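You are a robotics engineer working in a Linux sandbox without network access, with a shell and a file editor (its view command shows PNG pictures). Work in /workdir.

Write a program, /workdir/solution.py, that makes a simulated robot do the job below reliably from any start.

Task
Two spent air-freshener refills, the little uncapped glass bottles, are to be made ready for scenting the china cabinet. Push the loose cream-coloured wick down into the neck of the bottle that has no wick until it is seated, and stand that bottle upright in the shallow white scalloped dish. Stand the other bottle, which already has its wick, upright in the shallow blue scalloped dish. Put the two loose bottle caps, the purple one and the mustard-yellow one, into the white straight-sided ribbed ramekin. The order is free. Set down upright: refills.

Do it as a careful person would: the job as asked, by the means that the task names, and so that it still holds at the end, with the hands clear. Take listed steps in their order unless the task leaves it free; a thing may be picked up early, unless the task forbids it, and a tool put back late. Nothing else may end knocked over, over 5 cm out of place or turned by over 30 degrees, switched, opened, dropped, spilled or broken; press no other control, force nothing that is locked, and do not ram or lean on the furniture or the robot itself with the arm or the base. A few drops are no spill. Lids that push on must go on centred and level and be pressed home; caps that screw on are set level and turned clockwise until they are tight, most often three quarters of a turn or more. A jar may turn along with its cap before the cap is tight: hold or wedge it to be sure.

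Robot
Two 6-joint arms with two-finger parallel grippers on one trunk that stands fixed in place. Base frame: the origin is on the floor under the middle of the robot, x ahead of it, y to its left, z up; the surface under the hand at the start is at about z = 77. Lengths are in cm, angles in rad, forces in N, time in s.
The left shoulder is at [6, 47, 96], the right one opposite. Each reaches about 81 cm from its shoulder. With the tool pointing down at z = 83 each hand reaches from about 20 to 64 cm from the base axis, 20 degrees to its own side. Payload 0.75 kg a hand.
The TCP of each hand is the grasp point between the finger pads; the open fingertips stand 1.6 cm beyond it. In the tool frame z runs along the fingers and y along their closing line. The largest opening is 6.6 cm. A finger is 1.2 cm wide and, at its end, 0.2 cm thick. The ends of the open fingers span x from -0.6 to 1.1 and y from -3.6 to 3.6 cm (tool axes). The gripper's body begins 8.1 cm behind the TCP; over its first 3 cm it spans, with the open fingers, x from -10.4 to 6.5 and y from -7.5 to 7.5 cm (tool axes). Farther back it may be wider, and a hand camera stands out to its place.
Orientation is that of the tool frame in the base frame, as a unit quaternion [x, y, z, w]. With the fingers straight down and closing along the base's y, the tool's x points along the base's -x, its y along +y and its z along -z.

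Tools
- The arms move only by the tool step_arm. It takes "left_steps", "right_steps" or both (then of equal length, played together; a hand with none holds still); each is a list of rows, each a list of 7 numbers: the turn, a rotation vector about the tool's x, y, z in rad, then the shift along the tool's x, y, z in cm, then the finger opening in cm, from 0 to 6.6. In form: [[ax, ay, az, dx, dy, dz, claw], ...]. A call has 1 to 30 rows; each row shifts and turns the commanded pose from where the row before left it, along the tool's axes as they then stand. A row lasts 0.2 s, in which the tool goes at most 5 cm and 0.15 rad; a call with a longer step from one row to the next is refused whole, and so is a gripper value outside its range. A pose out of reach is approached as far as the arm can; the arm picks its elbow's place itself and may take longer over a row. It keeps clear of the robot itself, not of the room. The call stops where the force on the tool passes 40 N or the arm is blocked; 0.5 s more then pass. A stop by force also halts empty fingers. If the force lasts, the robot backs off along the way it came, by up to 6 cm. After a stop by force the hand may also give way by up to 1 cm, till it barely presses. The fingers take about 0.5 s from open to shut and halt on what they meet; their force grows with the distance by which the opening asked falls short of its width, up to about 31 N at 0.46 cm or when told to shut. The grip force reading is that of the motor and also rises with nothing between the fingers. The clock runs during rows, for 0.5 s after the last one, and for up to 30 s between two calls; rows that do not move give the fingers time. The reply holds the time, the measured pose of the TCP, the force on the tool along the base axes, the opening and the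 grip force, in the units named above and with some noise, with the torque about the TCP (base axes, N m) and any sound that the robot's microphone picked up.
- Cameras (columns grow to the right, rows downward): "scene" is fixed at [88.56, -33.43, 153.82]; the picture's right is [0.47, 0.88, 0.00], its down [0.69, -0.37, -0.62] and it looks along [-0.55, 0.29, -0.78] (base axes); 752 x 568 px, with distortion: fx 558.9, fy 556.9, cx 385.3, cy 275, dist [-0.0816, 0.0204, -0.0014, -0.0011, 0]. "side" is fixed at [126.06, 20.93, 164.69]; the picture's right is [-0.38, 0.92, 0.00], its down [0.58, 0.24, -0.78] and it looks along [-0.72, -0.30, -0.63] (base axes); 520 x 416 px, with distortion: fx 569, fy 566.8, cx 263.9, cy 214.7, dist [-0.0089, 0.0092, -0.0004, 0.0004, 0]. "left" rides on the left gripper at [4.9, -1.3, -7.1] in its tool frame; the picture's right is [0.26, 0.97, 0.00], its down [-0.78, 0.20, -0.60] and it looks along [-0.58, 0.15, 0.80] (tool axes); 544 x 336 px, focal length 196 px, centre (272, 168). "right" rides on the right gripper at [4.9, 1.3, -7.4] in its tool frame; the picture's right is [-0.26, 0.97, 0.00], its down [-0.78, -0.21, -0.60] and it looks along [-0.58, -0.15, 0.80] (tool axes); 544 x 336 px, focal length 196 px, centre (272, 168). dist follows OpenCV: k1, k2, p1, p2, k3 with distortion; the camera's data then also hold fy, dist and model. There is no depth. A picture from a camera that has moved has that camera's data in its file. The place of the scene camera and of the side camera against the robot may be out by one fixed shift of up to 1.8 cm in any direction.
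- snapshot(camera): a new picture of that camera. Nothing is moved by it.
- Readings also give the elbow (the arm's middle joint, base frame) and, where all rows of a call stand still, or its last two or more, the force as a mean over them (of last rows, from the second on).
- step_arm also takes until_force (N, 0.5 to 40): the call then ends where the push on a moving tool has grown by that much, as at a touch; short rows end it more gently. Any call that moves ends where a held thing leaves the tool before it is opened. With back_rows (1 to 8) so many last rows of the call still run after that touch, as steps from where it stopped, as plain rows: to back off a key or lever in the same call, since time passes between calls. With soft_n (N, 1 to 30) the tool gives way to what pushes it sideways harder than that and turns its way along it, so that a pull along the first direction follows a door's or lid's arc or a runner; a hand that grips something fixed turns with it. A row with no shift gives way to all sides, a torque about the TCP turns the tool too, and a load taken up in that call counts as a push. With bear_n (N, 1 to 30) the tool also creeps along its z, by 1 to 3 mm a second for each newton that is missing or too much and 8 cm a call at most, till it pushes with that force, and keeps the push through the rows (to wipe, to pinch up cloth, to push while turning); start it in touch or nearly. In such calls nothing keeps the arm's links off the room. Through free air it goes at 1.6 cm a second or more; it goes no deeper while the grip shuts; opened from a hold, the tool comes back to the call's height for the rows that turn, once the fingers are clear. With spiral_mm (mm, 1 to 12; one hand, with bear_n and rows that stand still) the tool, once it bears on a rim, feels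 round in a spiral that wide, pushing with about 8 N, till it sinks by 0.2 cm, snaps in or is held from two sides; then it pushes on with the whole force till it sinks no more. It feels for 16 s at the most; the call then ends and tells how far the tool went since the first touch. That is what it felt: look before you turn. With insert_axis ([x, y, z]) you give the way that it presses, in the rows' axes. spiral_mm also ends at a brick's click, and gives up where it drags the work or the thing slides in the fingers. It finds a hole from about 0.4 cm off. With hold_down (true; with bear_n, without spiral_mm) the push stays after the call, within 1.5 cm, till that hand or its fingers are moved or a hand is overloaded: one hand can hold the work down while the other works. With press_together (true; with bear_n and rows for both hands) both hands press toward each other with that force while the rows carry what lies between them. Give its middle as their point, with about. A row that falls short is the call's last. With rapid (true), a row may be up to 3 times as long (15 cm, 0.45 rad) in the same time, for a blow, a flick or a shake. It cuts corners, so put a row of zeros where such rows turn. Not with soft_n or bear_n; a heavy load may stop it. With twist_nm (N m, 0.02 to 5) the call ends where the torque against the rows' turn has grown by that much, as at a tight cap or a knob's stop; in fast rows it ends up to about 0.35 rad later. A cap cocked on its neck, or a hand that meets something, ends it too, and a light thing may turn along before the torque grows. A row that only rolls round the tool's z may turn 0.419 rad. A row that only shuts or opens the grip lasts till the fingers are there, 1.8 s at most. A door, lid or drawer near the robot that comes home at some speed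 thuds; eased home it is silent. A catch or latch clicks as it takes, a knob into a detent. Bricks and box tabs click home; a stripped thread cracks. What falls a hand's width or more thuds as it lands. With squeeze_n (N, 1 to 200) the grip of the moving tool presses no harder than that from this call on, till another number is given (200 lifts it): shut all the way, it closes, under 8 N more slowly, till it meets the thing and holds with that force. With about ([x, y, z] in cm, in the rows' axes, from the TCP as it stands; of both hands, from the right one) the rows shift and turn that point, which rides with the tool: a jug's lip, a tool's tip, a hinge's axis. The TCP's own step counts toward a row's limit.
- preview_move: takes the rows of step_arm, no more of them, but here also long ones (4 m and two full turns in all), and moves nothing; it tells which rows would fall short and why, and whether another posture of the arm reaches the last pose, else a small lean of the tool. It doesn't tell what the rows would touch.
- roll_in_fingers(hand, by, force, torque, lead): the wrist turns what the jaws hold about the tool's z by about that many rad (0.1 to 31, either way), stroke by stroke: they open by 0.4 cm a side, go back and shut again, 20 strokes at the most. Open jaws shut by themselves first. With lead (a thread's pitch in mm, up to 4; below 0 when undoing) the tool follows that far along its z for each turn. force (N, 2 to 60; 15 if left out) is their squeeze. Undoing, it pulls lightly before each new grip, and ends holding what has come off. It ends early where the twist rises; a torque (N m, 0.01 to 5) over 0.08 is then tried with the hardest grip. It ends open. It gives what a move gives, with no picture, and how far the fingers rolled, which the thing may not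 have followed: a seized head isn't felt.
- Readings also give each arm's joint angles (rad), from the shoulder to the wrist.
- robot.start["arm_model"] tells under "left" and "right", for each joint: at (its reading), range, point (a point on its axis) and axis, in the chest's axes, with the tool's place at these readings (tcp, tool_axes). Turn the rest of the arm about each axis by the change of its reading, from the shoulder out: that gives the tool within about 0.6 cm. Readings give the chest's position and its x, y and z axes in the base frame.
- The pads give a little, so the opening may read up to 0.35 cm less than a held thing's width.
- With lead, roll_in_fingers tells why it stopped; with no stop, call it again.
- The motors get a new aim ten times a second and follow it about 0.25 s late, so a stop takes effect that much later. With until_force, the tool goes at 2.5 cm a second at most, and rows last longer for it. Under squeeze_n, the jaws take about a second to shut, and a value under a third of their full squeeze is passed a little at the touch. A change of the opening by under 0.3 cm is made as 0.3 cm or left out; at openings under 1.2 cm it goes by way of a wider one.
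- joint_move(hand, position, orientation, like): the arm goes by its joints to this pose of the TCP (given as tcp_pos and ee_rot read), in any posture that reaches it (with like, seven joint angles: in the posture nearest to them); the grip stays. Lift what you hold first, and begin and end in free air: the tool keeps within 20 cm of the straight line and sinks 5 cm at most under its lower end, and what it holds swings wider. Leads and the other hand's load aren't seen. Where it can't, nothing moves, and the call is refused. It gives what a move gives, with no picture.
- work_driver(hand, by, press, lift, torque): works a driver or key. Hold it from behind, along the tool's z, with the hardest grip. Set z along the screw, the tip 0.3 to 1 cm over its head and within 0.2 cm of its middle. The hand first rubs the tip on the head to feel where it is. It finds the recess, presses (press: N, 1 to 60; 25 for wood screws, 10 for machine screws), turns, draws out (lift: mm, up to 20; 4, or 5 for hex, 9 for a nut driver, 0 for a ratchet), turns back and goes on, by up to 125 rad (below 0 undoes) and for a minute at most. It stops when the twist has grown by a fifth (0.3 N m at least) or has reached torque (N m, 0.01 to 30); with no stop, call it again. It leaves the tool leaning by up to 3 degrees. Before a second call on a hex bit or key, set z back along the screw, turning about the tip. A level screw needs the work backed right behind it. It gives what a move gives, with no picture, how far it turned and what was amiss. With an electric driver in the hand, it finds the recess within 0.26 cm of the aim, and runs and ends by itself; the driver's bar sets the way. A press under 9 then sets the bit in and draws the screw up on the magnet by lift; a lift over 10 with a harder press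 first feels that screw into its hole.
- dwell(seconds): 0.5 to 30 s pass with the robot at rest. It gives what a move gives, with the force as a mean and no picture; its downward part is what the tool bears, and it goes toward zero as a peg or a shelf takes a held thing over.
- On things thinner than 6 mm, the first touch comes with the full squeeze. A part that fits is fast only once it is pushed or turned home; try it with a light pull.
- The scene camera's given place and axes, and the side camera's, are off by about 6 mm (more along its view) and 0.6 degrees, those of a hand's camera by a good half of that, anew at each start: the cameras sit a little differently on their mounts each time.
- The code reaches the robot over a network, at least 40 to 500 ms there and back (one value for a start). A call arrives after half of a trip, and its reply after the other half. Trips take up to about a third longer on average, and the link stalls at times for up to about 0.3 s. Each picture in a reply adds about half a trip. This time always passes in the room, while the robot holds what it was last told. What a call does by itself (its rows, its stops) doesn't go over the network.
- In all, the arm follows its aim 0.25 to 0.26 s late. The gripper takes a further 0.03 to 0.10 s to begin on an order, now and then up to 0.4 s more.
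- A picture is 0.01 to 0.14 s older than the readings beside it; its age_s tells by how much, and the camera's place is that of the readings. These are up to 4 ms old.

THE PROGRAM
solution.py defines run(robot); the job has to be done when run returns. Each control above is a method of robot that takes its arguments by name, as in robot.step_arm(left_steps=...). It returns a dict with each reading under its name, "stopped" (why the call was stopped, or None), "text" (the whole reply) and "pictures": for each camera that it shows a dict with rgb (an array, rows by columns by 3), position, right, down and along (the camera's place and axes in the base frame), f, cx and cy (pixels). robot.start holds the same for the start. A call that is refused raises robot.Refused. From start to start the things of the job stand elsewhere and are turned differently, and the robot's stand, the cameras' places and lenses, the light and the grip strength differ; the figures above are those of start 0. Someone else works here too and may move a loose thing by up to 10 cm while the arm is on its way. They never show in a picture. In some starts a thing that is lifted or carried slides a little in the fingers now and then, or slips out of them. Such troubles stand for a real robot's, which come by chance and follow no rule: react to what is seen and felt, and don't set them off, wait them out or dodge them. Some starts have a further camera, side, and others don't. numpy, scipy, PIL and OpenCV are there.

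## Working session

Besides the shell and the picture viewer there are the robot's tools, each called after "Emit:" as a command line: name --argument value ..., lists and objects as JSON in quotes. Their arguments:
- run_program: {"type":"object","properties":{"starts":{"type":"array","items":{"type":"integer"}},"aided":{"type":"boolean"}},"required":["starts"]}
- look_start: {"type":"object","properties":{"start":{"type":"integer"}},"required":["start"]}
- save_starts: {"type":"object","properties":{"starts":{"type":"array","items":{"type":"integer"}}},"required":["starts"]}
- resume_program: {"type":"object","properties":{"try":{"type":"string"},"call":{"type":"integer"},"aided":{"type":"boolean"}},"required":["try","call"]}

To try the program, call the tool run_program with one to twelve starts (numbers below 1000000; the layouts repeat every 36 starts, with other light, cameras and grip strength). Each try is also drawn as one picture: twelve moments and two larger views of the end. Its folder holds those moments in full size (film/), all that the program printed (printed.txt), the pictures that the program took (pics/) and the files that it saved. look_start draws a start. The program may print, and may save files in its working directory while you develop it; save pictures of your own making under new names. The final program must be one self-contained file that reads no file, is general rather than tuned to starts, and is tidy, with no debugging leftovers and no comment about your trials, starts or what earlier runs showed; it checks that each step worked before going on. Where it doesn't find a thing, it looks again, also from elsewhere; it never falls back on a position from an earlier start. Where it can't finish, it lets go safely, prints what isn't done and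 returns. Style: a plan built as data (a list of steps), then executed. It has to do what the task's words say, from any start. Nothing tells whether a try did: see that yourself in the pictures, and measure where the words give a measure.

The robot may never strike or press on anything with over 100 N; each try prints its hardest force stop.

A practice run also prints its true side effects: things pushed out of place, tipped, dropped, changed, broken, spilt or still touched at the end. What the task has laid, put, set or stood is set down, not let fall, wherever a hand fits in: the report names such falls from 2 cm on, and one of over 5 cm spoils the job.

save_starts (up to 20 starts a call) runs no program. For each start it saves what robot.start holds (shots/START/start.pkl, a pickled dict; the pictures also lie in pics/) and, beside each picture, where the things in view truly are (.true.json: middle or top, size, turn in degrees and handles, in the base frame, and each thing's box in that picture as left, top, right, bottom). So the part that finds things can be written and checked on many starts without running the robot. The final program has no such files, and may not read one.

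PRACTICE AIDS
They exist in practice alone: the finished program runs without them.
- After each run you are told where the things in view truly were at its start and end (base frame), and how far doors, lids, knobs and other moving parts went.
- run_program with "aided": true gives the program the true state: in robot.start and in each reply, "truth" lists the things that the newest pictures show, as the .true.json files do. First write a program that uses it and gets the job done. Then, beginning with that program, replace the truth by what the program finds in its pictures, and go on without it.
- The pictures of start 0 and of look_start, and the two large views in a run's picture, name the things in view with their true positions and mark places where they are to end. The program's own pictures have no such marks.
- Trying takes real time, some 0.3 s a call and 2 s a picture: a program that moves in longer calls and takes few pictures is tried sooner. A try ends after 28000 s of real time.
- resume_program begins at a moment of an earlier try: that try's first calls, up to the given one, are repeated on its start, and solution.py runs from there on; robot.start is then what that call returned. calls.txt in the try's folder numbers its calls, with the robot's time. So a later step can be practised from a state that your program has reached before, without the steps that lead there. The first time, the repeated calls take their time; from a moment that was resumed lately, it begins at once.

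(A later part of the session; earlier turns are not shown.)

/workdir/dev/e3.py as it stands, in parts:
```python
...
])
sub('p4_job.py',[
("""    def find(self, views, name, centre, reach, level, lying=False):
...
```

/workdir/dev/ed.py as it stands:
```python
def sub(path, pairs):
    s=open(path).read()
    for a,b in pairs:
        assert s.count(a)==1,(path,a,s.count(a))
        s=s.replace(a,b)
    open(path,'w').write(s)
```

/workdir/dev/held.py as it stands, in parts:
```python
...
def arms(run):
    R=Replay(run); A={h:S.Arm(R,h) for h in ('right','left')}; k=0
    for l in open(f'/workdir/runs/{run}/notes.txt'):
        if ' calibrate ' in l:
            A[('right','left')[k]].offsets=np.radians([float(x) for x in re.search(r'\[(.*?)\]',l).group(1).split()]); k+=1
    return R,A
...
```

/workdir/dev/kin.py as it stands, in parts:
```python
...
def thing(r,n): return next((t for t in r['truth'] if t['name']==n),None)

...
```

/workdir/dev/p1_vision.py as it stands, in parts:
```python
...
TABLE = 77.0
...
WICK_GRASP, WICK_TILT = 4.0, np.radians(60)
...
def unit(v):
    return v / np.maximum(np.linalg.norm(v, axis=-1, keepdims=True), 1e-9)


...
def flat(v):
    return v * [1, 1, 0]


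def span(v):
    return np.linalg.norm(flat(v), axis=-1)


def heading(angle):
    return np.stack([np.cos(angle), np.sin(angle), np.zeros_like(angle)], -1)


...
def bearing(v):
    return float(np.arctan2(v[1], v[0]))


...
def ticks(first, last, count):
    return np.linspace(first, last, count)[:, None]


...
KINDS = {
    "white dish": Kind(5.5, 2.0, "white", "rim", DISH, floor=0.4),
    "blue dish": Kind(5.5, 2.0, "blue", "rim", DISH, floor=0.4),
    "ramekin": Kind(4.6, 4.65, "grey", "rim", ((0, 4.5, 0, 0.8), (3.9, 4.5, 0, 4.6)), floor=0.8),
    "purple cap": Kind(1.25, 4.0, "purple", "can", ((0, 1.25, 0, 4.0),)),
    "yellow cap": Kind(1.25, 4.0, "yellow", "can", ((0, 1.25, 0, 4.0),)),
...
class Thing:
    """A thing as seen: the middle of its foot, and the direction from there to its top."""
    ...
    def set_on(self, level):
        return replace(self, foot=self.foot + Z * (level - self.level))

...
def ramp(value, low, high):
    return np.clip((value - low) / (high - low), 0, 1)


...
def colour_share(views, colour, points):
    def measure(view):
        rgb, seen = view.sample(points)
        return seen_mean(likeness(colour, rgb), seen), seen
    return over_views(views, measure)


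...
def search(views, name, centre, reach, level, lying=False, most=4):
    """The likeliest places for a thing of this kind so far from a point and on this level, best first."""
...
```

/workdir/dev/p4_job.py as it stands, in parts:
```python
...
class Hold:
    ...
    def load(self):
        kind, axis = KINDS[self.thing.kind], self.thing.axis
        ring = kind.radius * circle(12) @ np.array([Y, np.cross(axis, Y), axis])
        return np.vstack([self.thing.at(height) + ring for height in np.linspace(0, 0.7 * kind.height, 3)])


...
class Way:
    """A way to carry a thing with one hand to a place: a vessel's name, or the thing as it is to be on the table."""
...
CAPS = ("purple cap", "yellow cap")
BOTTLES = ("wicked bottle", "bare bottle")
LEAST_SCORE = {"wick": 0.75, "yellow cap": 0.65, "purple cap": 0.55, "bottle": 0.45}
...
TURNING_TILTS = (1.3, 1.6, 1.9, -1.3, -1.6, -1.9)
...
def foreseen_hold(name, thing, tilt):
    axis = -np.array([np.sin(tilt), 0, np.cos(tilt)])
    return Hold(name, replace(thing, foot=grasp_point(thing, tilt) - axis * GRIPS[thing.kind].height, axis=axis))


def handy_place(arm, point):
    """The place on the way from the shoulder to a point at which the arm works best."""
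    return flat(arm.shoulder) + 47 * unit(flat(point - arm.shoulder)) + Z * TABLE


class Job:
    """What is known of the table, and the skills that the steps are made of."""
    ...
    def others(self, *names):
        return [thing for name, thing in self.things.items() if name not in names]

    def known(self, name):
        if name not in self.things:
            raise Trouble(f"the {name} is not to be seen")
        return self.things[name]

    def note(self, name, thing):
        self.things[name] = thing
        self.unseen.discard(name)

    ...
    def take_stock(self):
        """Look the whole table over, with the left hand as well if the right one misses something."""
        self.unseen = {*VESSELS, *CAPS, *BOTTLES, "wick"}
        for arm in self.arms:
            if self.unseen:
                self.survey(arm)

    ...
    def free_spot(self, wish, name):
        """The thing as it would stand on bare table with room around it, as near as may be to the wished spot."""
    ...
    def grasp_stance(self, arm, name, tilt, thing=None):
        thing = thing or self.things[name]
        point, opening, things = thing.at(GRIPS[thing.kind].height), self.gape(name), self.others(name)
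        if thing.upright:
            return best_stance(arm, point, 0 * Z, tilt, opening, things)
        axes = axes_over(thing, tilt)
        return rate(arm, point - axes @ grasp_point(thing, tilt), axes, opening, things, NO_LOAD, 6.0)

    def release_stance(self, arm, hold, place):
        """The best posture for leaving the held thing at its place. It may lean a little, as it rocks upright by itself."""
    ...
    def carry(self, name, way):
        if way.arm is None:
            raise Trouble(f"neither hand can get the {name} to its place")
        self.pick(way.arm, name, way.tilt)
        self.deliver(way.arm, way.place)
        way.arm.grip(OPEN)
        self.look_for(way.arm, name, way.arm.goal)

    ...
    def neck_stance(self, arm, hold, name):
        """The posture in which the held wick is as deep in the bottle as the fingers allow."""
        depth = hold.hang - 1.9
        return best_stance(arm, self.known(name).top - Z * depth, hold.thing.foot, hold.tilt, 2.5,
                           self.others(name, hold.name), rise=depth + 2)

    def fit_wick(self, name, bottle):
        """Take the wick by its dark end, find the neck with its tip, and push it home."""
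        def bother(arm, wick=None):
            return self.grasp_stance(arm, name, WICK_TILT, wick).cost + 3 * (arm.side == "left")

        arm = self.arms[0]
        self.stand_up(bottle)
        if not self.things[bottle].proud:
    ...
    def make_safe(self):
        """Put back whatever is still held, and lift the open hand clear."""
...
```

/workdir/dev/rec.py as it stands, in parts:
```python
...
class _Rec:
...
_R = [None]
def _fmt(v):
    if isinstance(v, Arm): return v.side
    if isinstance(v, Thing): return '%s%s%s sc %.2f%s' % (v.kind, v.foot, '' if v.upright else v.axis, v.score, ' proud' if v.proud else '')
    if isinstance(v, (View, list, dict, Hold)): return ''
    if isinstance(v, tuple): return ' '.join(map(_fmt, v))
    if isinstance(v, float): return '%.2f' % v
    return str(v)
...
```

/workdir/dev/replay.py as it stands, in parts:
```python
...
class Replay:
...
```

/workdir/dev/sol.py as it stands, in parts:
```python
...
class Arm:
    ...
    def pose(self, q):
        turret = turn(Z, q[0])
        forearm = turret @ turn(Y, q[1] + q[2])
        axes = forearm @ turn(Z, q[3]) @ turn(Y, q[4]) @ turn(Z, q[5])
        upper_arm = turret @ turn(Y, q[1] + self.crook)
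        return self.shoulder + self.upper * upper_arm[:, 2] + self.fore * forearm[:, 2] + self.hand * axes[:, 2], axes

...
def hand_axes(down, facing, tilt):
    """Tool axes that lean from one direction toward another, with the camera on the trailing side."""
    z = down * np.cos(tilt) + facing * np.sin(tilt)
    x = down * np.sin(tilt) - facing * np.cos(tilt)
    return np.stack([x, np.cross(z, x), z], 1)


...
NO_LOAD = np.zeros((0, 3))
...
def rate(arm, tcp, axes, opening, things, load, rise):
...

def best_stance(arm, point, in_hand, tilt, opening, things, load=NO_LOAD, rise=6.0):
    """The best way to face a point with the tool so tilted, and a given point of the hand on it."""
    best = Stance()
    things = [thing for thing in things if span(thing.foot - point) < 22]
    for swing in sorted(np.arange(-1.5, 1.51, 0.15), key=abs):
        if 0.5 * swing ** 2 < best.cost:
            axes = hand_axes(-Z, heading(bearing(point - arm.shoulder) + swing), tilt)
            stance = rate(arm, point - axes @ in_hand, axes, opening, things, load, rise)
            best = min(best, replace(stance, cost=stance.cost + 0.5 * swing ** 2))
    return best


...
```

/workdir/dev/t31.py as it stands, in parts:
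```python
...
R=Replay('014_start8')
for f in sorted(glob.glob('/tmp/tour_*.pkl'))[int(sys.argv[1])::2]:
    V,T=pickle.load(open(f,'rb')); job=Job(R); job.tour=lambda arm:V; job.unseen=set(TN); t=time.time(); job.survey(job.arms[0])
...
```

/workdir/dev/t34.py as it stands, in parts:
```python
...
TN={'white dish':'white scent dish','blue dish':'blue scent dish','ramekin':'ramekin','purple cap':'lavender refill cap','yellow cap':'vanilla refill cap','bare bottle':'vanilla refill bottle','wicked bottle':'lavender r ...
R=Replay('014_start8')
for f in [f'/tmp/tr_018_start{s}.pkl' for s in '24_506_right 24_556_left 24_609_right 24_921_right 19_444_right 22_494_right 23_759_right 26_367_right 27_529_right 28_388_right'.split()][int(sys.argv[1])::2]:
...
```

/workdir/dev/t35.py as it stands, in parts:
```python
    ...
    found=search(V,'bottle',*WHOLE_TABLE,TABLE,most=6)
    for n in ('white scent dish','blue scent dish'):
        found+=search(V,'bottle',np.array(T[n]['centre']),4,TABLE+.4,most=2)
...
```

```bash
cd /workdir/dev; cat > e4.py <<'EOF'
from ed import sub
sub('p3_plan.py',[
('''def best_stance(arm, point, in_hand, tilt, opening, things, load=NO_LOAD, rise=6.0):
''','''def best_stance(arm, point, in_hand, tilt, opening, things, load=NO_LOAD, rise=6.0, dislike=lambda facing: 0.0):
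'''),
('''            axes = hand_axes(-Z, heading(bearing(point - arm.shoulder) + swing), tilt)
            stance = rate(arm, point - axes @ in_hand, axes, opening, things, load, rise)
            best = min(best, replace(stance, cost=stance.cost + 0.5 * swing ** 2))
''','''            facing = heading(bearing(point - arm.shoulder) + swing)
            axes = hand_axes(-Z, facing, tilt)
            stance = rate(arm, point - axes @ in_hand, axes, opening, things, load, rise)
            best = min(best, replace(stance, cost=stance.cost + 0.5 * swing ** 2 + dislike(facing)))
'''),
])
sub('p4_job.py',[
('''        """The posture in which the held wick is as deep in the bottle as the fingers allow."""
        depth = hold.hang - 1.9
        return best_stance(arm, self.known(name).top - Z * depth, hold.thing.foot, hold.tilt, 2.5,
                           self.others(name, hold.name), rise=depth + 2)
''','''        """The posture in which the held wick is as deep in the bottle as the fingers allow.

        It is taken from a side on which the white collar shows against bare wood.
        """
        def clutter(facing):
            backdrop = bottle.foot + facing * ticks(7, 16, 4)[:, None] + np.cross(Z, facing) * ticks(-3, 3, 3)
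            return 1.5 * ramp(colour_share(self.views, "wood", backdrop.reshape(-1, 3)), 0.7, 0.2)

        bottle, depth = self.known(name), hold.hang - 1.9
        return best_stance(arm, bottle.top - Z * depth, hold.thing.foot, hold.tilt, 2.5,
                           self.others(name, hold.name), rise=depth + 2, dislike=clutter)
'''),
])
EOF
python e4.py; cat p1_vision.py p2_arm.py p3_plan.py p4_job.py > sol.py
cat > t37.py <<'EOF'
"""neck stances with and without the backdrop"""
import sol as S
from sol import *
from replay import Replay
import pickle,glob,time,sys,re
np.set_printoptions(suppress=True,precision=2,linewidth=200)
TN={'white dish':'white scent dish','blue dish':'blue scent dish','ramekin':'ramekin'}
R=Replay('014_start8')
for f in sorted(glob.glob('/tmp/tour_*.pkl')):
    V,T=pickle.load(open(f,'rb')); job=Job(R); job.views=V; arm=job.arms[0]
    for n in TN: job.things[n]=Thing(n,flat(np.array(T[TN[n]]['centre']))+Z*77,Z)
    m=re.search(r' aim .*?bottle\[(.*?)\]',open(f'/workdir/runs/{f[10:-4]}/notes.txt').read()); p=np.array([float(x) for x in m.group(1).split()])
    job.things['bare bottle']=Thing('bottle',p,Z); w=Thing('wick',np.array([34,-24,77.35]),Y); hold=foreseen_hold('wick',w,WICK_TILT)
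    out=f[10:-4].ljust(13)+str(p[:2])
    def sw(q): return (bearing(arm.pose(q)[1][:,2])-bearing(p-arm.shoulder))
    def wood(q):
        facing=unit(flat(arm.pose(q)[1][:,2])); b=(p+facing*ticks(7,16,4)[:,None]+np.cross(Z,facing)*ticks(-3,3,3)).reshape(-1,3)
        return colour_share(V,'wood',b), min((span(b-t.foot)<KINDS[t.kind].radius).mean()*-1 for t in job.others('bare bottle'))
    old=best_stance(arm,job.things['bare bottle'].top-Z*(hold.hang-1.9),hold.thing.foot,hold.tilt,2.5,job.others('bare bottle'),rise=hold.hang+.1)
    t=time.time(); new=job.neck_stance(arm,hold,'bare bottle')
    for s in (old,new): out+='  | cost %.2f swing %.2f wood %.2f vessel %.2f'%(s.cost,sw(s.q),*wood(s.q))
    print(out,'%.2fs'%(time.time()-t))
EOF
python t37.py
```

```text
014_start13  [ 54.26 -36.98]  | cost 0.28 swing -0.60 wood 0.97 vessel -0.00  | cost 0.28 swing -0.60 wood 0.97 vessel -0.00 0.02s
014_start15  [ 52.99 -38.36]  | cost 0.28 swing 0.75 wood 0.92 vessel -0.00  | cost 0.28 swing 0.75 wood 0.92 vessel -0.00 0.02s
014_start16  [ 52.92 -17.36]  | cost 0.28 swing -0.60 wood 0.87 vessel -0.00  | cost 0.28 swing -0.60 wood 0.87 vessel -0.00 0.02s
014_start17  [ 44.06 -32.81]  | cost 0.28 swing 0.75 wood 0.96 vessel -0.00  | cost 0.28 swing 0.75 wood 0.96 vessel -0.00 0.02s
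014_start18  [ 42.01 -26.13]  | cost 0.28 swing 0.75 wood 0.98 vessel -0.00  | cost 0.28 swing 0.75 wood 0.98 vessel -0.00 0.02s
014_start8   [ 54.26 -16.68]  | cost 0.28 swing -0.60 wood 0.67 vessel -0.33  | cost 0.39 swing -0.60 wood 0.67 vessel -0.33 0.02s
018_start19  [ 50.89 -32.69]  | cost 0.28 swing 0.75 wood 0.99 vessel -0.00  | cost 0.28 swing 0.75 wood 0.99 vessel -0.00 0.02s
018_start22  [ 49.07 -27.79]  | cost 0.28 swing 0.75 wood 0.73 vessel -0.25  | cost 0.28 swing 0.75 wood 0.73 vessel -0.25 0.02s
018_start26  [ 41.92 -29.89]  | cost 0.28 swing 0.75 wood 0.93 vessel -0.00  | cost 0.28 swing 0.75 wood 0.93 vessel -0.00 0.02s
018_start27  [ 61.9  -38.71]  | cost 0.28 swing -0.60 wood 0.95 vessel -0.00  | cost 0.28 swing -0.60 wood 0.95 vessel -0.00 0.02s
018_start28  [ 43.4  -24.36]  | cost 0.28 swing 0.75 wood 0.94 vessel -0.00  | cost 0.28 swing 0.75 wood 0.94 vessel -0.00 0.02s
019_start21  [ 47.85 -21.83]  | cost 0.28 swing 0.75 wood 0.95 vessel -0.00  | cost 0.28 swing 0.75 wood 0.95 vessel -0.00 0.02s
019_start23  [ 58.46 -29.49]  | cost 0.28 swing -0.60 wood 0.95 vessel -0.00  | cost 0.28 swing -0.60 wood 0.95 vessel -0.00 0.02s
019_start24  [ 60.34 -35.45]  | cost 0.28 swing -0.60 wood 0.97 vessel -0.00  | cost 0.28 swing -0.60 wood 0.97 vessel -0.00 0.02s
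019_start29  [ 51.05 -32.32]  | cost 0.28 swing 0.75 wood 0.86 vessel -0.17  | cost 0.28 swing 0.75 wood 0.86 vessel -0.17 0.02s
019_start30  [ 43.64 -25.35]  | cost 0.28 swing 0.75 wood 0.99 vessel -0.00  | cost 0.28 swing 0.75 wood 0.99 vessel -0.00 0.02s
019_start31  [ 46.44 -22.47]  | cost 0.28 swing 0.75 wood 1.00 vessel -0.00  | cost 0.28 swing 0.75 wood 1.00 vessel -0.00 0.02s
019_start32  [ 37.78 -29.13]  | cost 0.28 swing 0.75 wood 0.94 vessel -0.00  | cost 0.28 swing 0.75 wood 0.94 vessel -0.00 0.02s
019_start34  [ 47.45 -25.28]  | cost 0.28 swing 0.75 wood 0.18 vessel -0.83  | cost 0.28 swing -0.75 wood 0.87 vessel -0.00 0.02s
019_start35  [ 49.72 -38.27]  | cost 0.28 swing 0.75 wood 0.84 vessel -0.17  | cost 0.28 swing 0.75 wood 0.84 vessel -0.17 0.02s
```

```bash
cd /workdir/dev; python - <<'EOF'
from ed import sub
sub('p4_job.py',[('backdrop.reshape(-1, 3)), 0.7, 0.2)','backdrop.reshape(-1, 3)), 0.85, 0.25)')])
EOF
cat > exp_lay2.py <<'EOF'


# ---- development only: first lay some things down in awkward ways, then let the plan run
MAX_CALLS, MAX_TROUBLE = 2200, 6
_SETUPS = [
    [('purple cap', 180), ('yellow cap', 90)],
    [('wick', 0), ('purple cap', 0)],
    [('wick', -90), ('yellow cap', -60)],
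    [('bare bottle', 10), ('wick', 170)],
    [('wicked bottle', -30), ('wick', -30)],
    [('wick', -140), ('purple cap', -100)],
]
_stock = Job.take_stock; _ONCE = []
def _stock2(job):
    _stock(job)
    if _ONCE: return
    _ONCE.append(1)
    key = int(abs(job.things['ramekin'].foot[1]) * 0) + _KEY(job)
    for name, deg in _SETUPS[key % len(_SETUPS)]:
        thing = job.things[name]; best = Way()
        for arm in job.arms[:1]:
            spot = job.free_spot(handy_place(arm, thing.middle), name).foot
            for d in (0, 15, -15, 30, -30, 45, -45, 60, -60, 90, -90, 120, -120):
                axis = heading(np.radians(deg + d)); laid = replace(thing, foot=spot - axis * KINDS[thing.kind].height / 2, axis=axis).set_on(TABLE)
                for tilt in ((1.0, 0.85, -0.75) if thing.upright else TURNING_TILTS):
                    c = job.grasp_stance(arm, name, tilt).cost + job.release_stance(arm, foreseen_hold(name, thing, tilt), laid).cost
                    if c < 12: best = min(best, Way(c * 0.2 + abs(d) / 15, arm, tilt, laid))
        _R[0].note('SETUP', name, deg, best.cost, best.tilt, _fmt(best.place) if best.arm else None)
        if best.arm:
            try: job.carry(name, best)
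            except Trouble as t: print('setup trouble', t); job.make_safe()
    _R[0].note('SETUP DONE'); _stock(job)
def _KEY(job):
    c = np.array(_R[0].start['truth'][0]['centre']); T = {t['name']: np.array(t['centre']) for t in _R[0].start['truth']}
    keys = [(51.4, 1.8), (40.5, 12.5), (41.2, 12.3), (56.7, 6.1), (47.6, 7.3), (49.7, 11.9)]
    return int(np.argmin([np.linalg.norm(T['ramekin'][:2] - k) for k in keys]))
Job.take_stock = _stock2
EOF
./build.sh p1_vision.py p2_arm.py p3_plan.py p4_job.py rec.py exp_lay2.py
cat > t38.py <<'EOF'
import sys; sys.path.insert(0,'/workdir')
import solution as S, pickle, numpy as np
from replay import Replay
for run in '019_start29 019_start30 019_start31 019_start32 019_start34 019_start35'.split():
    R=Replay(run); S._R[0]=r=S._Rec(R); S._ONCE.clear()
    V,T=pickle.load(open(f'/tmp/tour_{run}.pkl','rb'))
    for v in V: v.__class__=S.View
    job=S.Job(R); job.tour=lambda arm:V; job.arms[0].calibrated=True; job.carry=lambda n,w:None
    job.take_stock(); print(run,[n for n in r.notes if 'SETUP ' in n])
EOF
cat p1_vision.py p2_arm.py p3_plan.py p4_job.py > sol.py; python t38.py
```

```text
1918 ../solution.py
019_start29 ['0 SETUP purple cap 180 4.605804582725406 1.0 purple cap[ 29.4  -10.41  78.25][-0.5   0.87  0.  ] sc 0.93', '0 SETUP yellow cap 90 0.1344852778392822 1.0 yellow cap[ 51.05 -35.62  78.25][0. 1. 0.] sc 0.91', '0 SETUP DONE']
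019_start30 ['0 SETUP wick 0 0.0311746194167417 1.6 wick[ 31.61 -21.2   77.35][1. 0. 0.] sc 1.00', '0 SETUP purple cap 0 1.2304898625022578 1.0 purple cap[ 26.69 -13.49  78.25][0.97 0.26 0.  ] sc 0.93', '0 SETUP DONE']
019_start31 ['0 SETUP wick -90 0.21356459471280698 -1.3 wick[ 32.94 -13.49  77.35][ 0. -1.  0.] sc 0.99', '0 SETUP yellow cap -60 0.1526552707636599 1.0 yellow cap[ 46.89 -23.96  78.25][ 0.5  -0.87  0.  ] sc 0.91', '0 SETUP DONE']
019_start32 ['0 SETUP bare bottle 10 1.7609330277586208 0.85 bottle[ 43.96 -23.76  79.05][ 1.   -0.09  0.  ] sc 1.55', '0 SETUP wick 170 0.007531327566215113 1.6 wick[ 44.18 -20.77  77.35][-0.98  0.17  0.  ] sc 0.99', '0 SETUP DONE']
019_start34 ['0 SETUP wicked bottle -30 0.7645768055230032 1.0 bottle[ 36.92 -10.57  79.05][ 0.87 -0.5   0.  ] sc 1.32 proud', '0 SETUP wick -30 0.5558102218924387 1.9 wick[ 32.81 -18.8   77.35][ 0.87 -0.5   0.  ] sc 1.00', '0 SETUP DONE']
019_start35 ['0 SETUP wick -140 0.17717859570198619 -1.6 wick[ 36.76 -15.66  77.35][-0.77 -0.64  0.  ] sc 1.00', '0 SETUP purple cap -100 1.1760494886749544 -0.75 purple cap[27.11 -2.39 78.25][-0.17 -0.98  0.  ] sc 0.90', '0 SETUP DONE']
```

Emit:
run_program --starts '[29,30,31,32,34,35]' --aided true

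```text
start 29: the program ran to its end; ended at 1189 s after 749 calls; force stops 0; side effects: none; picture: runs/020_start29/film.png
truly, at the start (base frame, cm): vanilla refill bottle middle [37.9, -36.6, 80.0], turned -45.0 degrees; white scent dish middle [63.9, -23.0, 78.0], turned -85.0 degrees; lavender refill bottle middle [41.0, -14.0, 80.0], turned -180.0 degrees; blue scent dish middle [28.7, 3.3, 78.0], turned -38.0 degrees; lavender refill cap middle [24.7, -11.7, 79.0], turned -83.0 degrees; ramekin middle [51.4, 1.8, 79.3], turned -66.0 degrees; vanilla refill cap middle [48.4, -34.3, 79.0], turned 103.0 degrees; lavender wick middle [41.0, -14.0, 81.5], turned -180.0 degrees; vanilla wick middle [34.0, -20.0, 77.3], turned -180.0 degrees; polish lid middle [65.0, -4.0, 80.3], turned -90.0 degrees; silver polish tub middle [65.0, -4.0, 78.8], turned -90.0 degrees; warmer switch middle [51.5, -58.1, 79.3], turned to -12.0 degrees (shut -12.0, open 12.0); polishing sponge middle [63.5, 10.0, 78.6]
truly, at the end (base frame, cm): vanilla refill bottle middle [64.0, -23.0, 80.4], turned 1.0 degrees; white scent dish middle [63.9, -23.0, 78.0], turned -85.0 degrees; lavender refill bottle middle [29.0, 3.6, 80.4], turned -156.0 degrees; blue scent dish middle [28.7, 3.3, 78.0], turned -38.0 degrees; lavender refill cap middle [52.6, 0.6, 79.8], turned 42.0 degrees; ramekin middle [51.2, 1.9, 79.3], turned -69.0 degrees; vanilla refill cap middle [49.4, 1.6, 79.8], turned 15.0 degrees; warmer switch middle [51.5, -58.1, 79.3], turned to -12.0 degrees (shut -12.0, open 12.0); serving spoon middle [51.0, 37.0, 78.1], turned -92.0 degrees; candle warmer middle [58.2, -58.0, 78.7], turned 180.0 degrees
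truly, parts that move: warmer switch turns from -12 (shut) to 12 (open) degrees: -12 at the start, -12 to -12 on the way, -12 at the end; lamp button slides from 0 (shut) to 4 (open) mm: -0 at the start, -0 to -0 on the way, -0 at the end
Trouble: the right hand cannot get at the purple cap.
Done: the purple cap into the ramekin.
Done: the yellow cap into the ramekin.
Done: the wicked bottle into the blue dish.
Done: the wick into the bare bottle.
Done: the bare bottle into the white dish.

start 30: the program ran to its end; ended at 1143 s after 747 calls; force stops 0; side effects: none; picture: runs/020_start30/film.png
truly, at the start (base frame, cm): vanilla refill bottle middle [42.8, -24.8, 80.0], turned 62.0 degrees; white scent dish middle [55.4, -25.3, 78.0], turned 51.0 degrees; lavender refill bottle middle [41.0, -14.0, 80.0], turned -180.0 degrees; blue scent dish middle [30.9, -1.0, 78.0], turned 116.0 degrees; lavender refill cap middle [26.3, -17.5, 79.0], turned -177.0 degrees; ramekin middle [40.5, 12.5, 79.3], turned -84.0 degrees; vanilla refill cap middle [46.8, -36.6, 79.0], turned 42.0 degrees; lavender wick middle [41.0, -14.0, 81.5], turned -180.0 degrees; vanilla wick middle [34.0, -20.0, 77.3], turned -180.0 degrees; polish lid middle [65.0, -4.0, 80.3], turned -90.0 degrees; polishing sponge middle [63.5, 10.0, 78.6]; silver polish tub middle [65.0, -4.0, 78.8], turned -90.0 degrees; serving spoon middle [51.0, 37.0, 78.1], turned -92.0 degrees
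truly, at the end (base frame, cm): vanilla refill bottle middle [55.7, -25.4, 80.4], turned 57.0 degrees; white scent dish middle [55.4, -25.3, 78.0], turned 51.0 degrees; lavender refill bottle middle [31.3, -0.9, 80.4], turned -160.0 degrees; blue scent dish middle [30.9, -1.0, 78.0], turned 116.0 degrees; lavender refill cap middle [32.3, -12.6, 78.3], turned -150.0 degrees; ramekin middle [40.7, 12.5, 79.3], turned -84.0 degrees; vanilla refill cap middle [42.3, 14.0, 79.8], turned 121.0 degrees; warmer switch middle [51.5, -58.1, 79.3], turned to -12.0 degrees (shut -12.0, open 12.0); serving spoon middle [51.0, 37.0, 78.1], turned -92.0 degrees; vanilla wick middle [55.7, -25.4, 81.9], turned -153.0 degrees; candle warmer middle [58.2, -58.0, 78.7], turned 180.0 degrees
truly, parts that move: warmer switch turns from -12 (shut) to 12 (open) degrees: -12 at the start, -12 to -12 on the way, -12 at the end; lamp button slides from 0 (shut) to 4 (open) mm: -0 at the start, -0 to -0 on the way, -0 at the end
Trouble: the purple cap has toppled.
Trouble: the purple cap has toppled.
Trouble: the purple cap has toppled.
Trouble: the purple cap has toppled.
Trouble: the purple cap has toppled.
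NOT DONE: the purple cap into the ramekin.
Done: the yellow cap into the ramekin.
Done: the wicked bottle into the blue dish.
Done: the wick into the bare bottle.
Done: the bare bottle into the white dish.

start 31: the program ran to its end; ended at 1446 s after 909 calls; force stops 0; side effects: none; picture: runs/020_start31/film.png
truly, at the start (base frame, cm): vanilla refill bottle middle [32.4, -30.7, 80.0], turned 24.0 degrees; white scent dish middle [66.2, -18.8, 78.0], turned 170.0 degrees; lavender refill bottle middle [41.0, -14.0, 80.0], turned -180.0 degrees; blue scent dish middle [27.6, 5.3, 78.0], turned 74.0 degrees; lavender refill cap middle [38.9, -6.1, 79.0], turned -43.0 degrees; ramekin middle [41.2, 12.3, 79.3], turned -109.0 degrees; vanilla refill cap middle [42.1, -28.5, 79.0], turned 27.0 degrees; lavender wick middle [41.0, -14.0, 81.5], turned -180.0 degrees; vanilla wick middle [34.0, -20.0, 77.3], turned -180.0 degrees; warmer switch middle [51.5, -58.1, 79.3], turned to -12.0 degrees (shut -12.0, open 12.0); polish lid middle [65.0, -4.0, 80.3], turned -90.0 degrees; polishing sponge middle [63.5, 10.0, 78.6]; silver polish tub middle [65.0, -4.0, 78.8], turned -90.0 degrees; candle warmer middle [58.2, -58.0, 78.7], turned 180.0 degrees
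truly, at the end (base frame, cm): vanilla refill bottle middle [66.6, -18.7, 80.4], turned 70.0 degrees; white scent dish middle [66.2, -18.8, 78.0], turned 170.0 degrees; lavender refill bottle middle [27.7, 5.7, 80.4], turned -155.0 degrees; blue scent dish middle [27.6, 5.3, 78.0], turned 74.0 degrees; lavender refill cap middle [42.5, 11.0, 79.8], turned -29.0 degrees; ramekin middle [41.2, 12.3, 79.3], turned -109.0 degrees; vanilla refill cap middle [48.2, -25.3, 78.3], turned 179.0 degrees; warmer switch middle [51.5, -58.1, 79.3], turned to -12.0 degrees (shut -12.0, open 12.0); serving spoon middle [51.0, 37.0, 78.1], turned -92.0 degrees; candle warmer middle [58.2, -58.0, 78.7], turned 180.0 degrees
truly, parts that move: warmer switch turns from -12 (shut) to 12 (open) degrees: -12 at the start, -12 to -12 on the way, -12 at the end; lamp button slides from 0 (shut) to 4 (open) mm: -0 at the start, -0 to -0 on the way, -0 at the end
Trouble: the yellow cap has toppled.
Trouble: the yellow cap has toppled.
Trouble: the yellow cap has toppled.
Trouble: the yellow cap has toppled.
Trouble: the yellow cap has toppled.
Done: the purple cap into the ramekin.
NOT DONE: the yellow cap into the ramekin.
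Done: the wicked bottle into the blue dish.
Done: the wick into the bare bottle.
Done: the bare bottle into the white dish.

start 32: the program ran to its end; ended at 2244 s after 1396 calls; force stops 0; side effects: none; picture: runs/020_start32/film.png
truly, at the start (base frame, cm): vanilla refill bottle middle [37.4, -29.7, 80.0], turned 128.0 degrees; white scent dish middle [69.3, -20.5, 78.0], turned 169.0 degrees; lavender refill bottle middle [46.0, -14.0, 80.0], turned 180.0 degrees; blue scent dish middle [40.3, 6.9, 78.0], turned -103.0 degrees; lavender refill cap middle [30.3, 1.9, 79.0], turned -47.0 degrees; ramekin middle [56.7, 6.1, 79.3], turned 52.0 degrees; vanilla refill cap middle [65.5, -32.4, 79.0], turned 113.0 degrees; lavender wick middle [46.0, -14.0, 81.5], turned 180.0 degrees; vanilla wick middle [39.0, -20.0, 77.3], turned 180.0 degrees
truly, at the end (base frame, cm): vanilla refill bottle middle [69.6, -20.8, 80.4], turned 60.0 degrees; white scent dish middle [69.3, -20.5, 78.0], turned 169.0 degrees; lavender refill bottle middle [40.5, 7.1, 80.4], turned -85.0 degrees; blue scent dish middle [40.3, 6.8, 78.0], turned -103.0 degrees; lavender refill cap middle [59.0, 5.1, 79.8], turned -78.0 degrees; ramekin middle [57.0, 6.5, 79.3], turned 49.0 degrees; vanilla refill cap middle [57.1, 7.0, 79.8], turned -142.0 degrees; warmer switch middle [56.5, -58.1, 79.3], turned to -12.0 degrees (shut -12.0, open 12.0); serving spoon middle [56.0, 37.0, 78.1], turned -92.0 degrees; vanilla wick middle [39.0, -17.1, 77.3], turned -98.0 degrees; candle warmer middle [63.2, -58.0, 78.7], turned 180.0 degrees
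truly, parts that move: warmer switch turns from -12 (shut) to 12 (open) degrees: -12 at the start, -12 to -12 on the way, -12 at the end
Trouble: the bare bottle is no longer under the wick.
Trouble: the bare bottle is no longer under the wick.
Trouble: the bare bottle is no longer under the wick.
Trouble: the bare bottle is no longer under the wick.
Trouble: the bare bottle is no longer under the wick.
Done: the purple cap into the ramekin.
Done: the yellow cap into the ramekin.
Done: the wicked bottle into the blue dish.
NOT DONE: the wick into the bare bottle.
Done: the bare bottle into the white dish.

start 34: the program ran to its end; ended at 1215 s after 828 calls; force stops 0; side effects: none; picture: runs/020_start34/film.png
truly, at the start (base frame, cm): vanilla refill bottle middle [37.8, -30.4, 80.0], turned 147.0 degrees; white scent dish middle [52.2, -15.3, 78.0], turned -98.0 degrees; lavender refill bottle middle [41.0, -14.0, 80.0], turned 180.0 degrees; blue scent dish middle [33.3, 2.1, 78.0], turned 80.0 degrees; lavender refill cap middle [29.4, -17.6, 79.0], turned 138.0 degrees; ramekin middle [47.6, 7.3, 79.3], turned -133.0 degrees; vanilla refill cap middle [61.0, -28.2, 79.0], turned 28.0 degrees; lavender wick middle [41.0, -14.0, 81.5], turned 180.0 degrees; vanilla wick middle [34.0, -20.0, 77.3], turned 180.0 degrees; warmer switch middle [51.5, -58.1, 79.3], turned to -12.0 degrees (shut -12.0, open 12.0); polishing sponge middle [63.5, 10.0, 78.6]; polish lid middle [65.0, -4.0, 80.3], turned -90.0 degrees; silver polish tub middle [65.0, -4.0, 78.8], turned -90.0 degrees; candle warmer middle [58.2, -58.0, 78.7], turned 180.0 degrees; serving spoon middle [51.0, 37.0, 78.1], turned -92.0 degrees; fig candle lid middle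 [78.0, -42.0, 84.7], turned -95.0 degrees
truly, at the end (base frame, cm): vanilla refill bottle middle [52.0, -15.6, 80.4], turned 148.0 degrees; white scent dish middle [52.2, -15.3, 78.0], turned -98.0 degrees; lavender refill bottle middle [33.7, 2.4, 80.4], turned 99.0 degrees; blue scent dish middle [33.3, 2.1, 78.0], turned 80.0 degrees; lavender refill cap middle [48.9, 8.1, 79.8], turned 121.0 degrees; ramekin middle [47.6, 6.9, 79.3], turned -133.0 degrees; vanilla refill cap middle [47.0, 5.8, 79.8], turned 27.0 degrees; warmer switch middle [51.5, -58.1, 79.3], turned to -12.0 degrees (shut -12.0, open 12.0); serving spoon middle [51.0, 37.0, 78.1], turned -92.0 degrees; candle warmer middle [58.2, -58.0, 78.7], turned 180.0 degrees
truly, parts that move: warmer switch turns from -12 (shut) to 12 (open) degrees: -12 at the start, -12 to -12 on the way, -12 at the end; lamp button slides from 0 (shut) to 4 (open) mm: -0 at the start, -0 to -0 on the way, -0 at the end
Trouble: the right hand cannot get at the wicked bottle.
Trouble: the right hand cannot get at the wick.
Done: the purple cap into the ramekin.
Done: the yellow cap into the ramekin.
Done: the wicked bottle into the blue dish.
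Done: the wick into the bare bottle.
Done: the bare bottle into the white dish.

start 35: the program ran to its end; ended at 966 s after 647 calls; force stops 0; side effects: none; picture: runs/020_start35/film.png
truly, at the start (base frame, cm): vanilla refill bottle middle [49.5, -39.1, 80.0], turned 55.0 degrees; white scent dish middle [63.8, -24.7, 78.0], turned 119.0 degrees; lavender refill bottle middle [41.0, -14.0, 80.0], turned 180.0 degrees; blue scent dish middle [34.5, 7.0, 78.0], turned 33.0 degrees; lavender refill cap middle [25.4, -6.1, 79.0], turned 95.0 degrees; ramekin middle [49.7, 11.9, 79.3], turned 36.0 degrees; vanilla refill cap middle [52.1, -26.4, 79.0], turned 173.0 degrees; lavender wick middle [41.0, -14.0, 81.5], turned 180.0 degrees; vanilla wick middle [34.0, -20.0, 77.3], turned 180.0 degrees; polishing sponge middle [63.5, 10.0, 78.6]; polish lid middle [65.0, -4.0, 80.3], turned -90.0 degrees; silver polish tub middle [65.0, -4.0, 78.8], turned -90.0 degrees; serving spoon middle [51.0, 37.0, 78.1], turned -92.0 degrees; warmer switch middle [51.5, -58.1, 79.3], turned to -12.0 degrees (shut -12.0, open 12.0)
truly, at the end (base frame, cm): vanilla refill bottle middle [63.9, -24.4, 80.4], turned 22.0 degrees; white scent dish middle [63.8, -24.7, 78.0], turned 119.0 degrees; lavender refill bottle middle [34.5, 7.3, 80.4], turned -126.0 degrees; blue scent dish middle [34.5, 7.0, 78.0], turned 33.0 degrees; lavender refill cap middle [51.0, 11.2, 79.8], turned 124.0 degrees; ramekin middle [49.5, 12.1, 79.3], turned 39.0 degrees; vanilla refill cap middle [48.7, 12.7, 79.8], turned -137.0 degrees; warmer switch middle [51.5, -58.1, 79.3], turned to -12.0 degrees (shut -12.0, open 12.0); serving spoon middle [51.0, 37.0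, 78.1], turned -92.0 degrees; candle warmer middle [58.2, -58.0, 78.7], turned 180.0 degrees
truly, parts that move: warmer switch turns from -12 (shut) to 12 (open) degrees: -12 at the start, -12 to -12 on the way, -12 at the end; lamp button slides from 0 (shut) to 4 (open) mm: -0 at the start, -0 to -0 on the way, -0 at the end
setup trouble the fingers did not close on the purple cap
Done: the purple cap into the ramekin.
Done: the yellow cap into the ramekin.
Done: the wicked bottle into the blue dish.
Done: the wick into the bare bottle.
Done: the bare bottle into the white dish.
```

```bash
cd /workdir/dev; echo 30; grep -v " grip \|best_way\|truth\|slid_bottle\|^      \(white\|blue\|ram\|bare\|wicked\)" /workdir/runs/020_start30/notes.txt | sed -E 's/Way\(.*\) ([0-9inf])/\1/' | cut -c1-170 | head -60; echo; echo 31;  grep -v " grip \|best_way\|truth\|slid_bottle\|^      \(white\|blue\|ram\|bare\|wicked\)" /workdir/runs/020_start31/notes.txt | sed -E 's/Way\(.*\) ([0-9inf])/\1/' | cut -c1-170 | sed -n '8,55p'
```

```text
30
49 calibrate  -> None [-0.   -0.41 -0.16 -2.37 -0.49  3.87] [-0.27 -0.51  0.38]
49 displace [ 0.    0.   -0.33]  -> None 
49 survey right -> None unseen set()
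      purple cap: purple cap[ 27.11 -17.89  77.31] sc 0.93
      yellow cap: yellow cap[ 47.38 -37.29  77.02] sc 0.91
      wick: wick[ 34.68 -24.61  77.56][0.01 1.   0.  ] sc 1.00
49 SETUP wick 0 0.02799046644011398 1.6 wick[ 31.6  -21.19  77.35][1. 0. 0.] sc 1.00
53 notice  -> True wick: wick[ 34.7  -24.57  77.56][0.01 1.   0.  ] sc 1.00
70 lower True r 39 left 1.32 xy [ 0.15 -0.05] Fz 18.4 short -15 -9 3 10 6 -1 -2 -2 -9 -4 2 20 47
75 take  -> None wick op 0.49 foot [ 3.97 -0.12  1.14] tilt 1.60 q [ 0.73  0.41  1.94  0.03  0.78 -0.85]
90 lower True r 39 left 1.54 xy [ 0.05 -0.11] Fz 15.9 short 6 3 0 -1 -10 -1 0 8 7 -5 -1 37
94 let_go  -> None 
98 notice  -> True wick: wick[ 30.79 -21.19  77.35][1.   0.01 0.  ] sc 1.00
98 carry  -> None wick right 1.6 wick[ 31.6  -21.19  77.35][1. 0. 0.] sc 1.00
98 SETUP purple cap 0 0.5996500834235338 1.0 purple cap[ 30.59 -13.95  78.25][1. 0. 0.] sc 0.93
102 notice  -> True purple cap: purple cap[ 27.12 -18.12  77.31] sc 0.91
111 lower False r 36 left 0.02 xy [ 0.05 -0.12] Fz 7.6 short -15 -14 -10 -6 2
114 take  -> None purple cap op 2.40 foot [2.81 0.   1.91] tilt 1.00 q [ 0.48  0.37  2.44  1.69  0.92 -2.74]
127 lower True r 44 left 3.52 xy [0.18 0.14] Fz 18.4 short -2 1 -2 2 -24 8 42 77 116
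131 let_go  -> None 
135 notice  -> True purple cap: purple cap[ 28.94 -13.57  78.25][1.   0.04 0.  ] sc 0.90
135 carry  -> None purple cap right 1.0 purple cap[ 30.59 -13.95  78.25][1. 0. 0.] sc 0.93
135 SETUP DONE
182 survey right -> None unseen set()
      purple cap: purple cap[ 28.76 -13.33  78.34][ 1.   -0.01  0.  ] sc 0.88
      yellow cap: yellow cap[ 47.4  -37.28  76.98] sc 0.91
      wick: wick[ 31.62 -21.08  77.58][1.   0.01 0.  ] sc 0.99
182 turning_way  -> 2.37 right 1.6 purple cap[ 33.86 -14.88  78.25][-0.5   0.87  0.  ] sc 0.88
186 notice  -> True purple cap: purple cap[ 28.82 -13.58  78.34][1.   0.06 0.  ] sc 0.85
195 lower False r 43 left -0.10 xy [ 0.12 -0.15] Fz 4.6 short -13 -17 -7 1 -10
198 take  -> None purple cap op 2.43 foot [3.49 0.   0.58] tilt 1.60 q [ 0.91  0.47  1.78 -0.03  0.88  0.88]
213 lower True r 44 left 1.59 xy [ 0.12 -0.  ] Fz 15.3 short -4 -7 -6 7 -3 -2 18 8 -0 7 7 41
217 let_go  -> None 
221 notice  -> True purple cap: purple cap[ 34.24 -14.83  78.25][-0.5   0.87  0.  ] sc 0.87
221 carry  -> None purple cap right 1.6 purple cap[ 33.86 -14.88  78.25][-0.5   0.87  0.  ] sc 0.88
225 notice  -> True purple cap: purple cap[ 33.5  -13.83  77.  ] sc 0.81
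225 carry TROUBLE the purple cap has toppled
225 MAKE SAFE <run_path>.Trouble: the purple cap has toppled
276 survey right -> None unseen set()
      purple cap: purple cap[ 34.15 -14.87  78.57][-0.49  0.87  0.  ] sc 0.89
      yellow cap: yellow cap[ 47.35 -37.29  77.02] sc 0.91
      wick: wick[ 31.61 -21.06  77.58][1. 0. 0.] sc 0.99
280 notice  -> True purple cap: purple cap[ 33.58 -13.95  77.32] sc 0.78
280 carry TROUBLE the purple cap has toppled
280 MAKE SAFE <run_path>.Trouble: the purple cap has toppled
331 survey right -> None unseen set()
      purple cap: purple cap[ 34.05 -14.94  78.56][-0.45  0.89  0.  ] sc 0.89
      yellow cap: yellow cap[ 47.37 -37.28  77.  ] sc 0.92
      wick: wick[ 31.63 -21.07  77.56][1. 0. 0.] sc 0.99
335 notice  -> True yellow cap: yellow cap[ 47.46 -37.18  77.  ] sc 0.92
345 lower False r 42 left -0.22 xy [-0.22 -0.11] Fz 5.0 short -5 -5 -14 -12 -22
348 take  -> None yellow cap op 2.41 foot [2.16 0.   2.2 ] tilt 0.84 q [ 0.54  0.4   2.18 -1.51  0.71  2.36]
352 notice  -> True ramekin: ramekin[42.28 12.11 77.08] sc 0.53
368 lower True r 71 left 1.55 xy [ 0.15 -0.08] Fz 7.0 short -4 10 3 -6 -8 -26 -61 -29 -41 -30 -15 -6 -10 2 40
372 let_go  -> None 
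376 notice  -> True yellow cap: yellow cap[43.65 13.46 77.88] sc 0.54
376 carry  -> None yellow cap right 0.85 ramekin
380 notice  -> True wicked bottle: bottle[ 41.93 -14.63  77.08] sc 1.00 proud
394 lower False r 48 left -0.01 xy [ 0.02 -0.1 ] Fz 4.9 short -16 5 1 4 16 -1 4 1 2 -1
397 take  -> None wicked bottle op 3.90 foot [0.27 0.   2.44] tilt 0.15 q [ 0.73  0.55  1.62  0.    0.82 -0.  ]

31
54 notice  -> True wick: wick[ 33.95 -24.31  77.44][0.01 1.   0.  ] sc 1.00
71 lower True r 39 left 1.34 xy [ 0.06 -0.05] Fz 16.3 short -10 -9 -5 -2 -1 -8 -2 2 4 2 4 22 49
76 take  -> None wick op 0.51 foot [-3.9  -0.01  2.48] tilt -1.30 q [ 0.86  0.52  1.77 -0.2   1.08  2.54]
93 lower True r 40 left 1.43 xy [ 0.1  -0.03] Fz 24.0 short -11 -11 -3 -1 5 12 8 6 4 5 5 25 64
97 let_go  -> None 
101 notice  -> True wick: wick[ 33.04 -13.37  77.35][-0. -1.  0.] sc 0.99
101 carry  -> None wick right -1.3 wick[ 32.91 -13.46  77.35][ 0. -1.  0.] sc 0.99
101 SETUP yellow cap -60 0.13994137918595828 1.0 yellow cap[ 46.89 -23.96  78.25][ 0.5  -0.87  0.  ] sc 0.91
105 notice  -> True yellow cap: yellow cap[ 41.91 -28.72  77.02] sc 0.93
114 lower False r 40 left -0.02 xy [ 0.13 -0.15] Fz 6.9 short -5 -5 2 -2 -2
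117 take  -> None yellow cap op 2.37 foot [2.69 0.   1.92] tilt 1.00 q [ 0.05  0.47  2.19  1.48  0.96 -2.55]
134 lower True r 47 left 1.50 xy [ 0.06 -0.09] Fz 15.5 short 1 -2 -1 -4 2 1 -2 -3 0 -3 4 32 71
138 let_go  -> None 
142 notice  -> True yellow cap: yellow cap[ 47.8  -24.61  77.  ] sc 0.83
142 carry  -> None yellow cap right 1.0 yellow cap[ 46.89 -23.96  78.25][ 0.5  -0.87  0.  ] sc 0.91
142 SETUP DONE
190 survey right -> None unseen set()
      purple cap: purple cap[38.93 -6.21 77.01] sc 0.90
      yellow cap: yellow cap[ 48.84 -27.15  78.29][-0.46  0.89  0.  ] sc 0.82
      wick: wick[ 33.11 -13.44  77.35][-0. -1.  0.] sc 0.99
239 calibrate  -> None [ 0.    0.02 -0.06 -0.27 -0.14  2.67] [-0.42  0.1   0.1 ]
239 displace [ 0.03 -0.25 -0.09]  -> None 
243 notice  -> True purple cap: purple cap[38.89 -6.47 77.01] sc 0.90
252 lower False r 63 left 0.03 xy [-0.07 -0.02] Fz 5.1 short 10 -10 7 6 3
255 take  -> None purple cap op 2.42 foot [0.88 0.   2.93] tilt 0.34 q [-1.02  0.89  0.98 -0.    0.92  0.  ]
258 notice  -> True ramekin: ramekin[41.26 11.96 77.13] sc 1.00
275 lower True r 51 left 1.29 xy [ 0.03 -0.17] Fz 12.4 short 5 2 2 3 6 6 2 1 5 5 3 2 -3 -9 16 53
279 let_go  -> None 
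283 notice  -> True purple cap: purple cap[42.44 10.69 77.93] sc 0.68
283 carry  -> None purple cap left 0.35 ramekin
283 turning_way  -> 2.30 right 1.6 yellow cap[ 47.77 -27.45  78.25][0. 1. 0.] sc 0.82
288 notice  -> True yellow cap: yellow cap[ 49.01 -27.01  78.29][-0.49  0.87  0.  ] sc 0.89
297 lower False r 47 left 0.07 xy [ 0.07 -0.09] Fz 5.7 short 9 8 7 9 7
300 take  -> None yellow cap op 2.43 foot [ 3.3  -0.    0.68] tilt 1.60 q [ 0.49  0.61  1.53  0.03  1.02 -1.64]
316 lower True r 48 left 1.49 xy [ 0.25 -0.06] Fz 15.9 short 4 10 -2 7 9 10 6 12 15 15 12 36 70
320 let_go  -> None 
324 notice  -> True yellow cap: yellow cap[ 47.85 -27.42  78.25][0.04 1.   0.  ] sc 0.88
324 carry  -> None yellow cap right 1.6 yellow cap[ 47.77 -27.45  78.25][0. 1. 0.] sc 0.82
328 notice  -> True yellow cap: yellow cap[ 47.94 -26.18  77.  ] sc 0.77
328 carry TROUBLE the yellow cap has toppled
328 MAKE SAFE <run_path>.Trouble: the yellow cap has toppled
380 survey right -> None unseen set()
      purple cap: purple cap[42.5  10.78 78.05] sc 0.84
      yellow cap: yellow cap[ 47.94 -27.47  78.25][-0.01  1.    0.  ] sc 0.83
      wick: wick[ 33.12 -13.48  77.4 ][-0. -1.  0.] sc 0.99
384 notice  -> True yellow cap: yellow cap[ 47.96 -26.26  77.  ] sc 0.80
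384 carry TROUBLE the yellow cap has toppled
384 MAKE SAFE <run_path>.Trouble: the yellow cap has toppled
```

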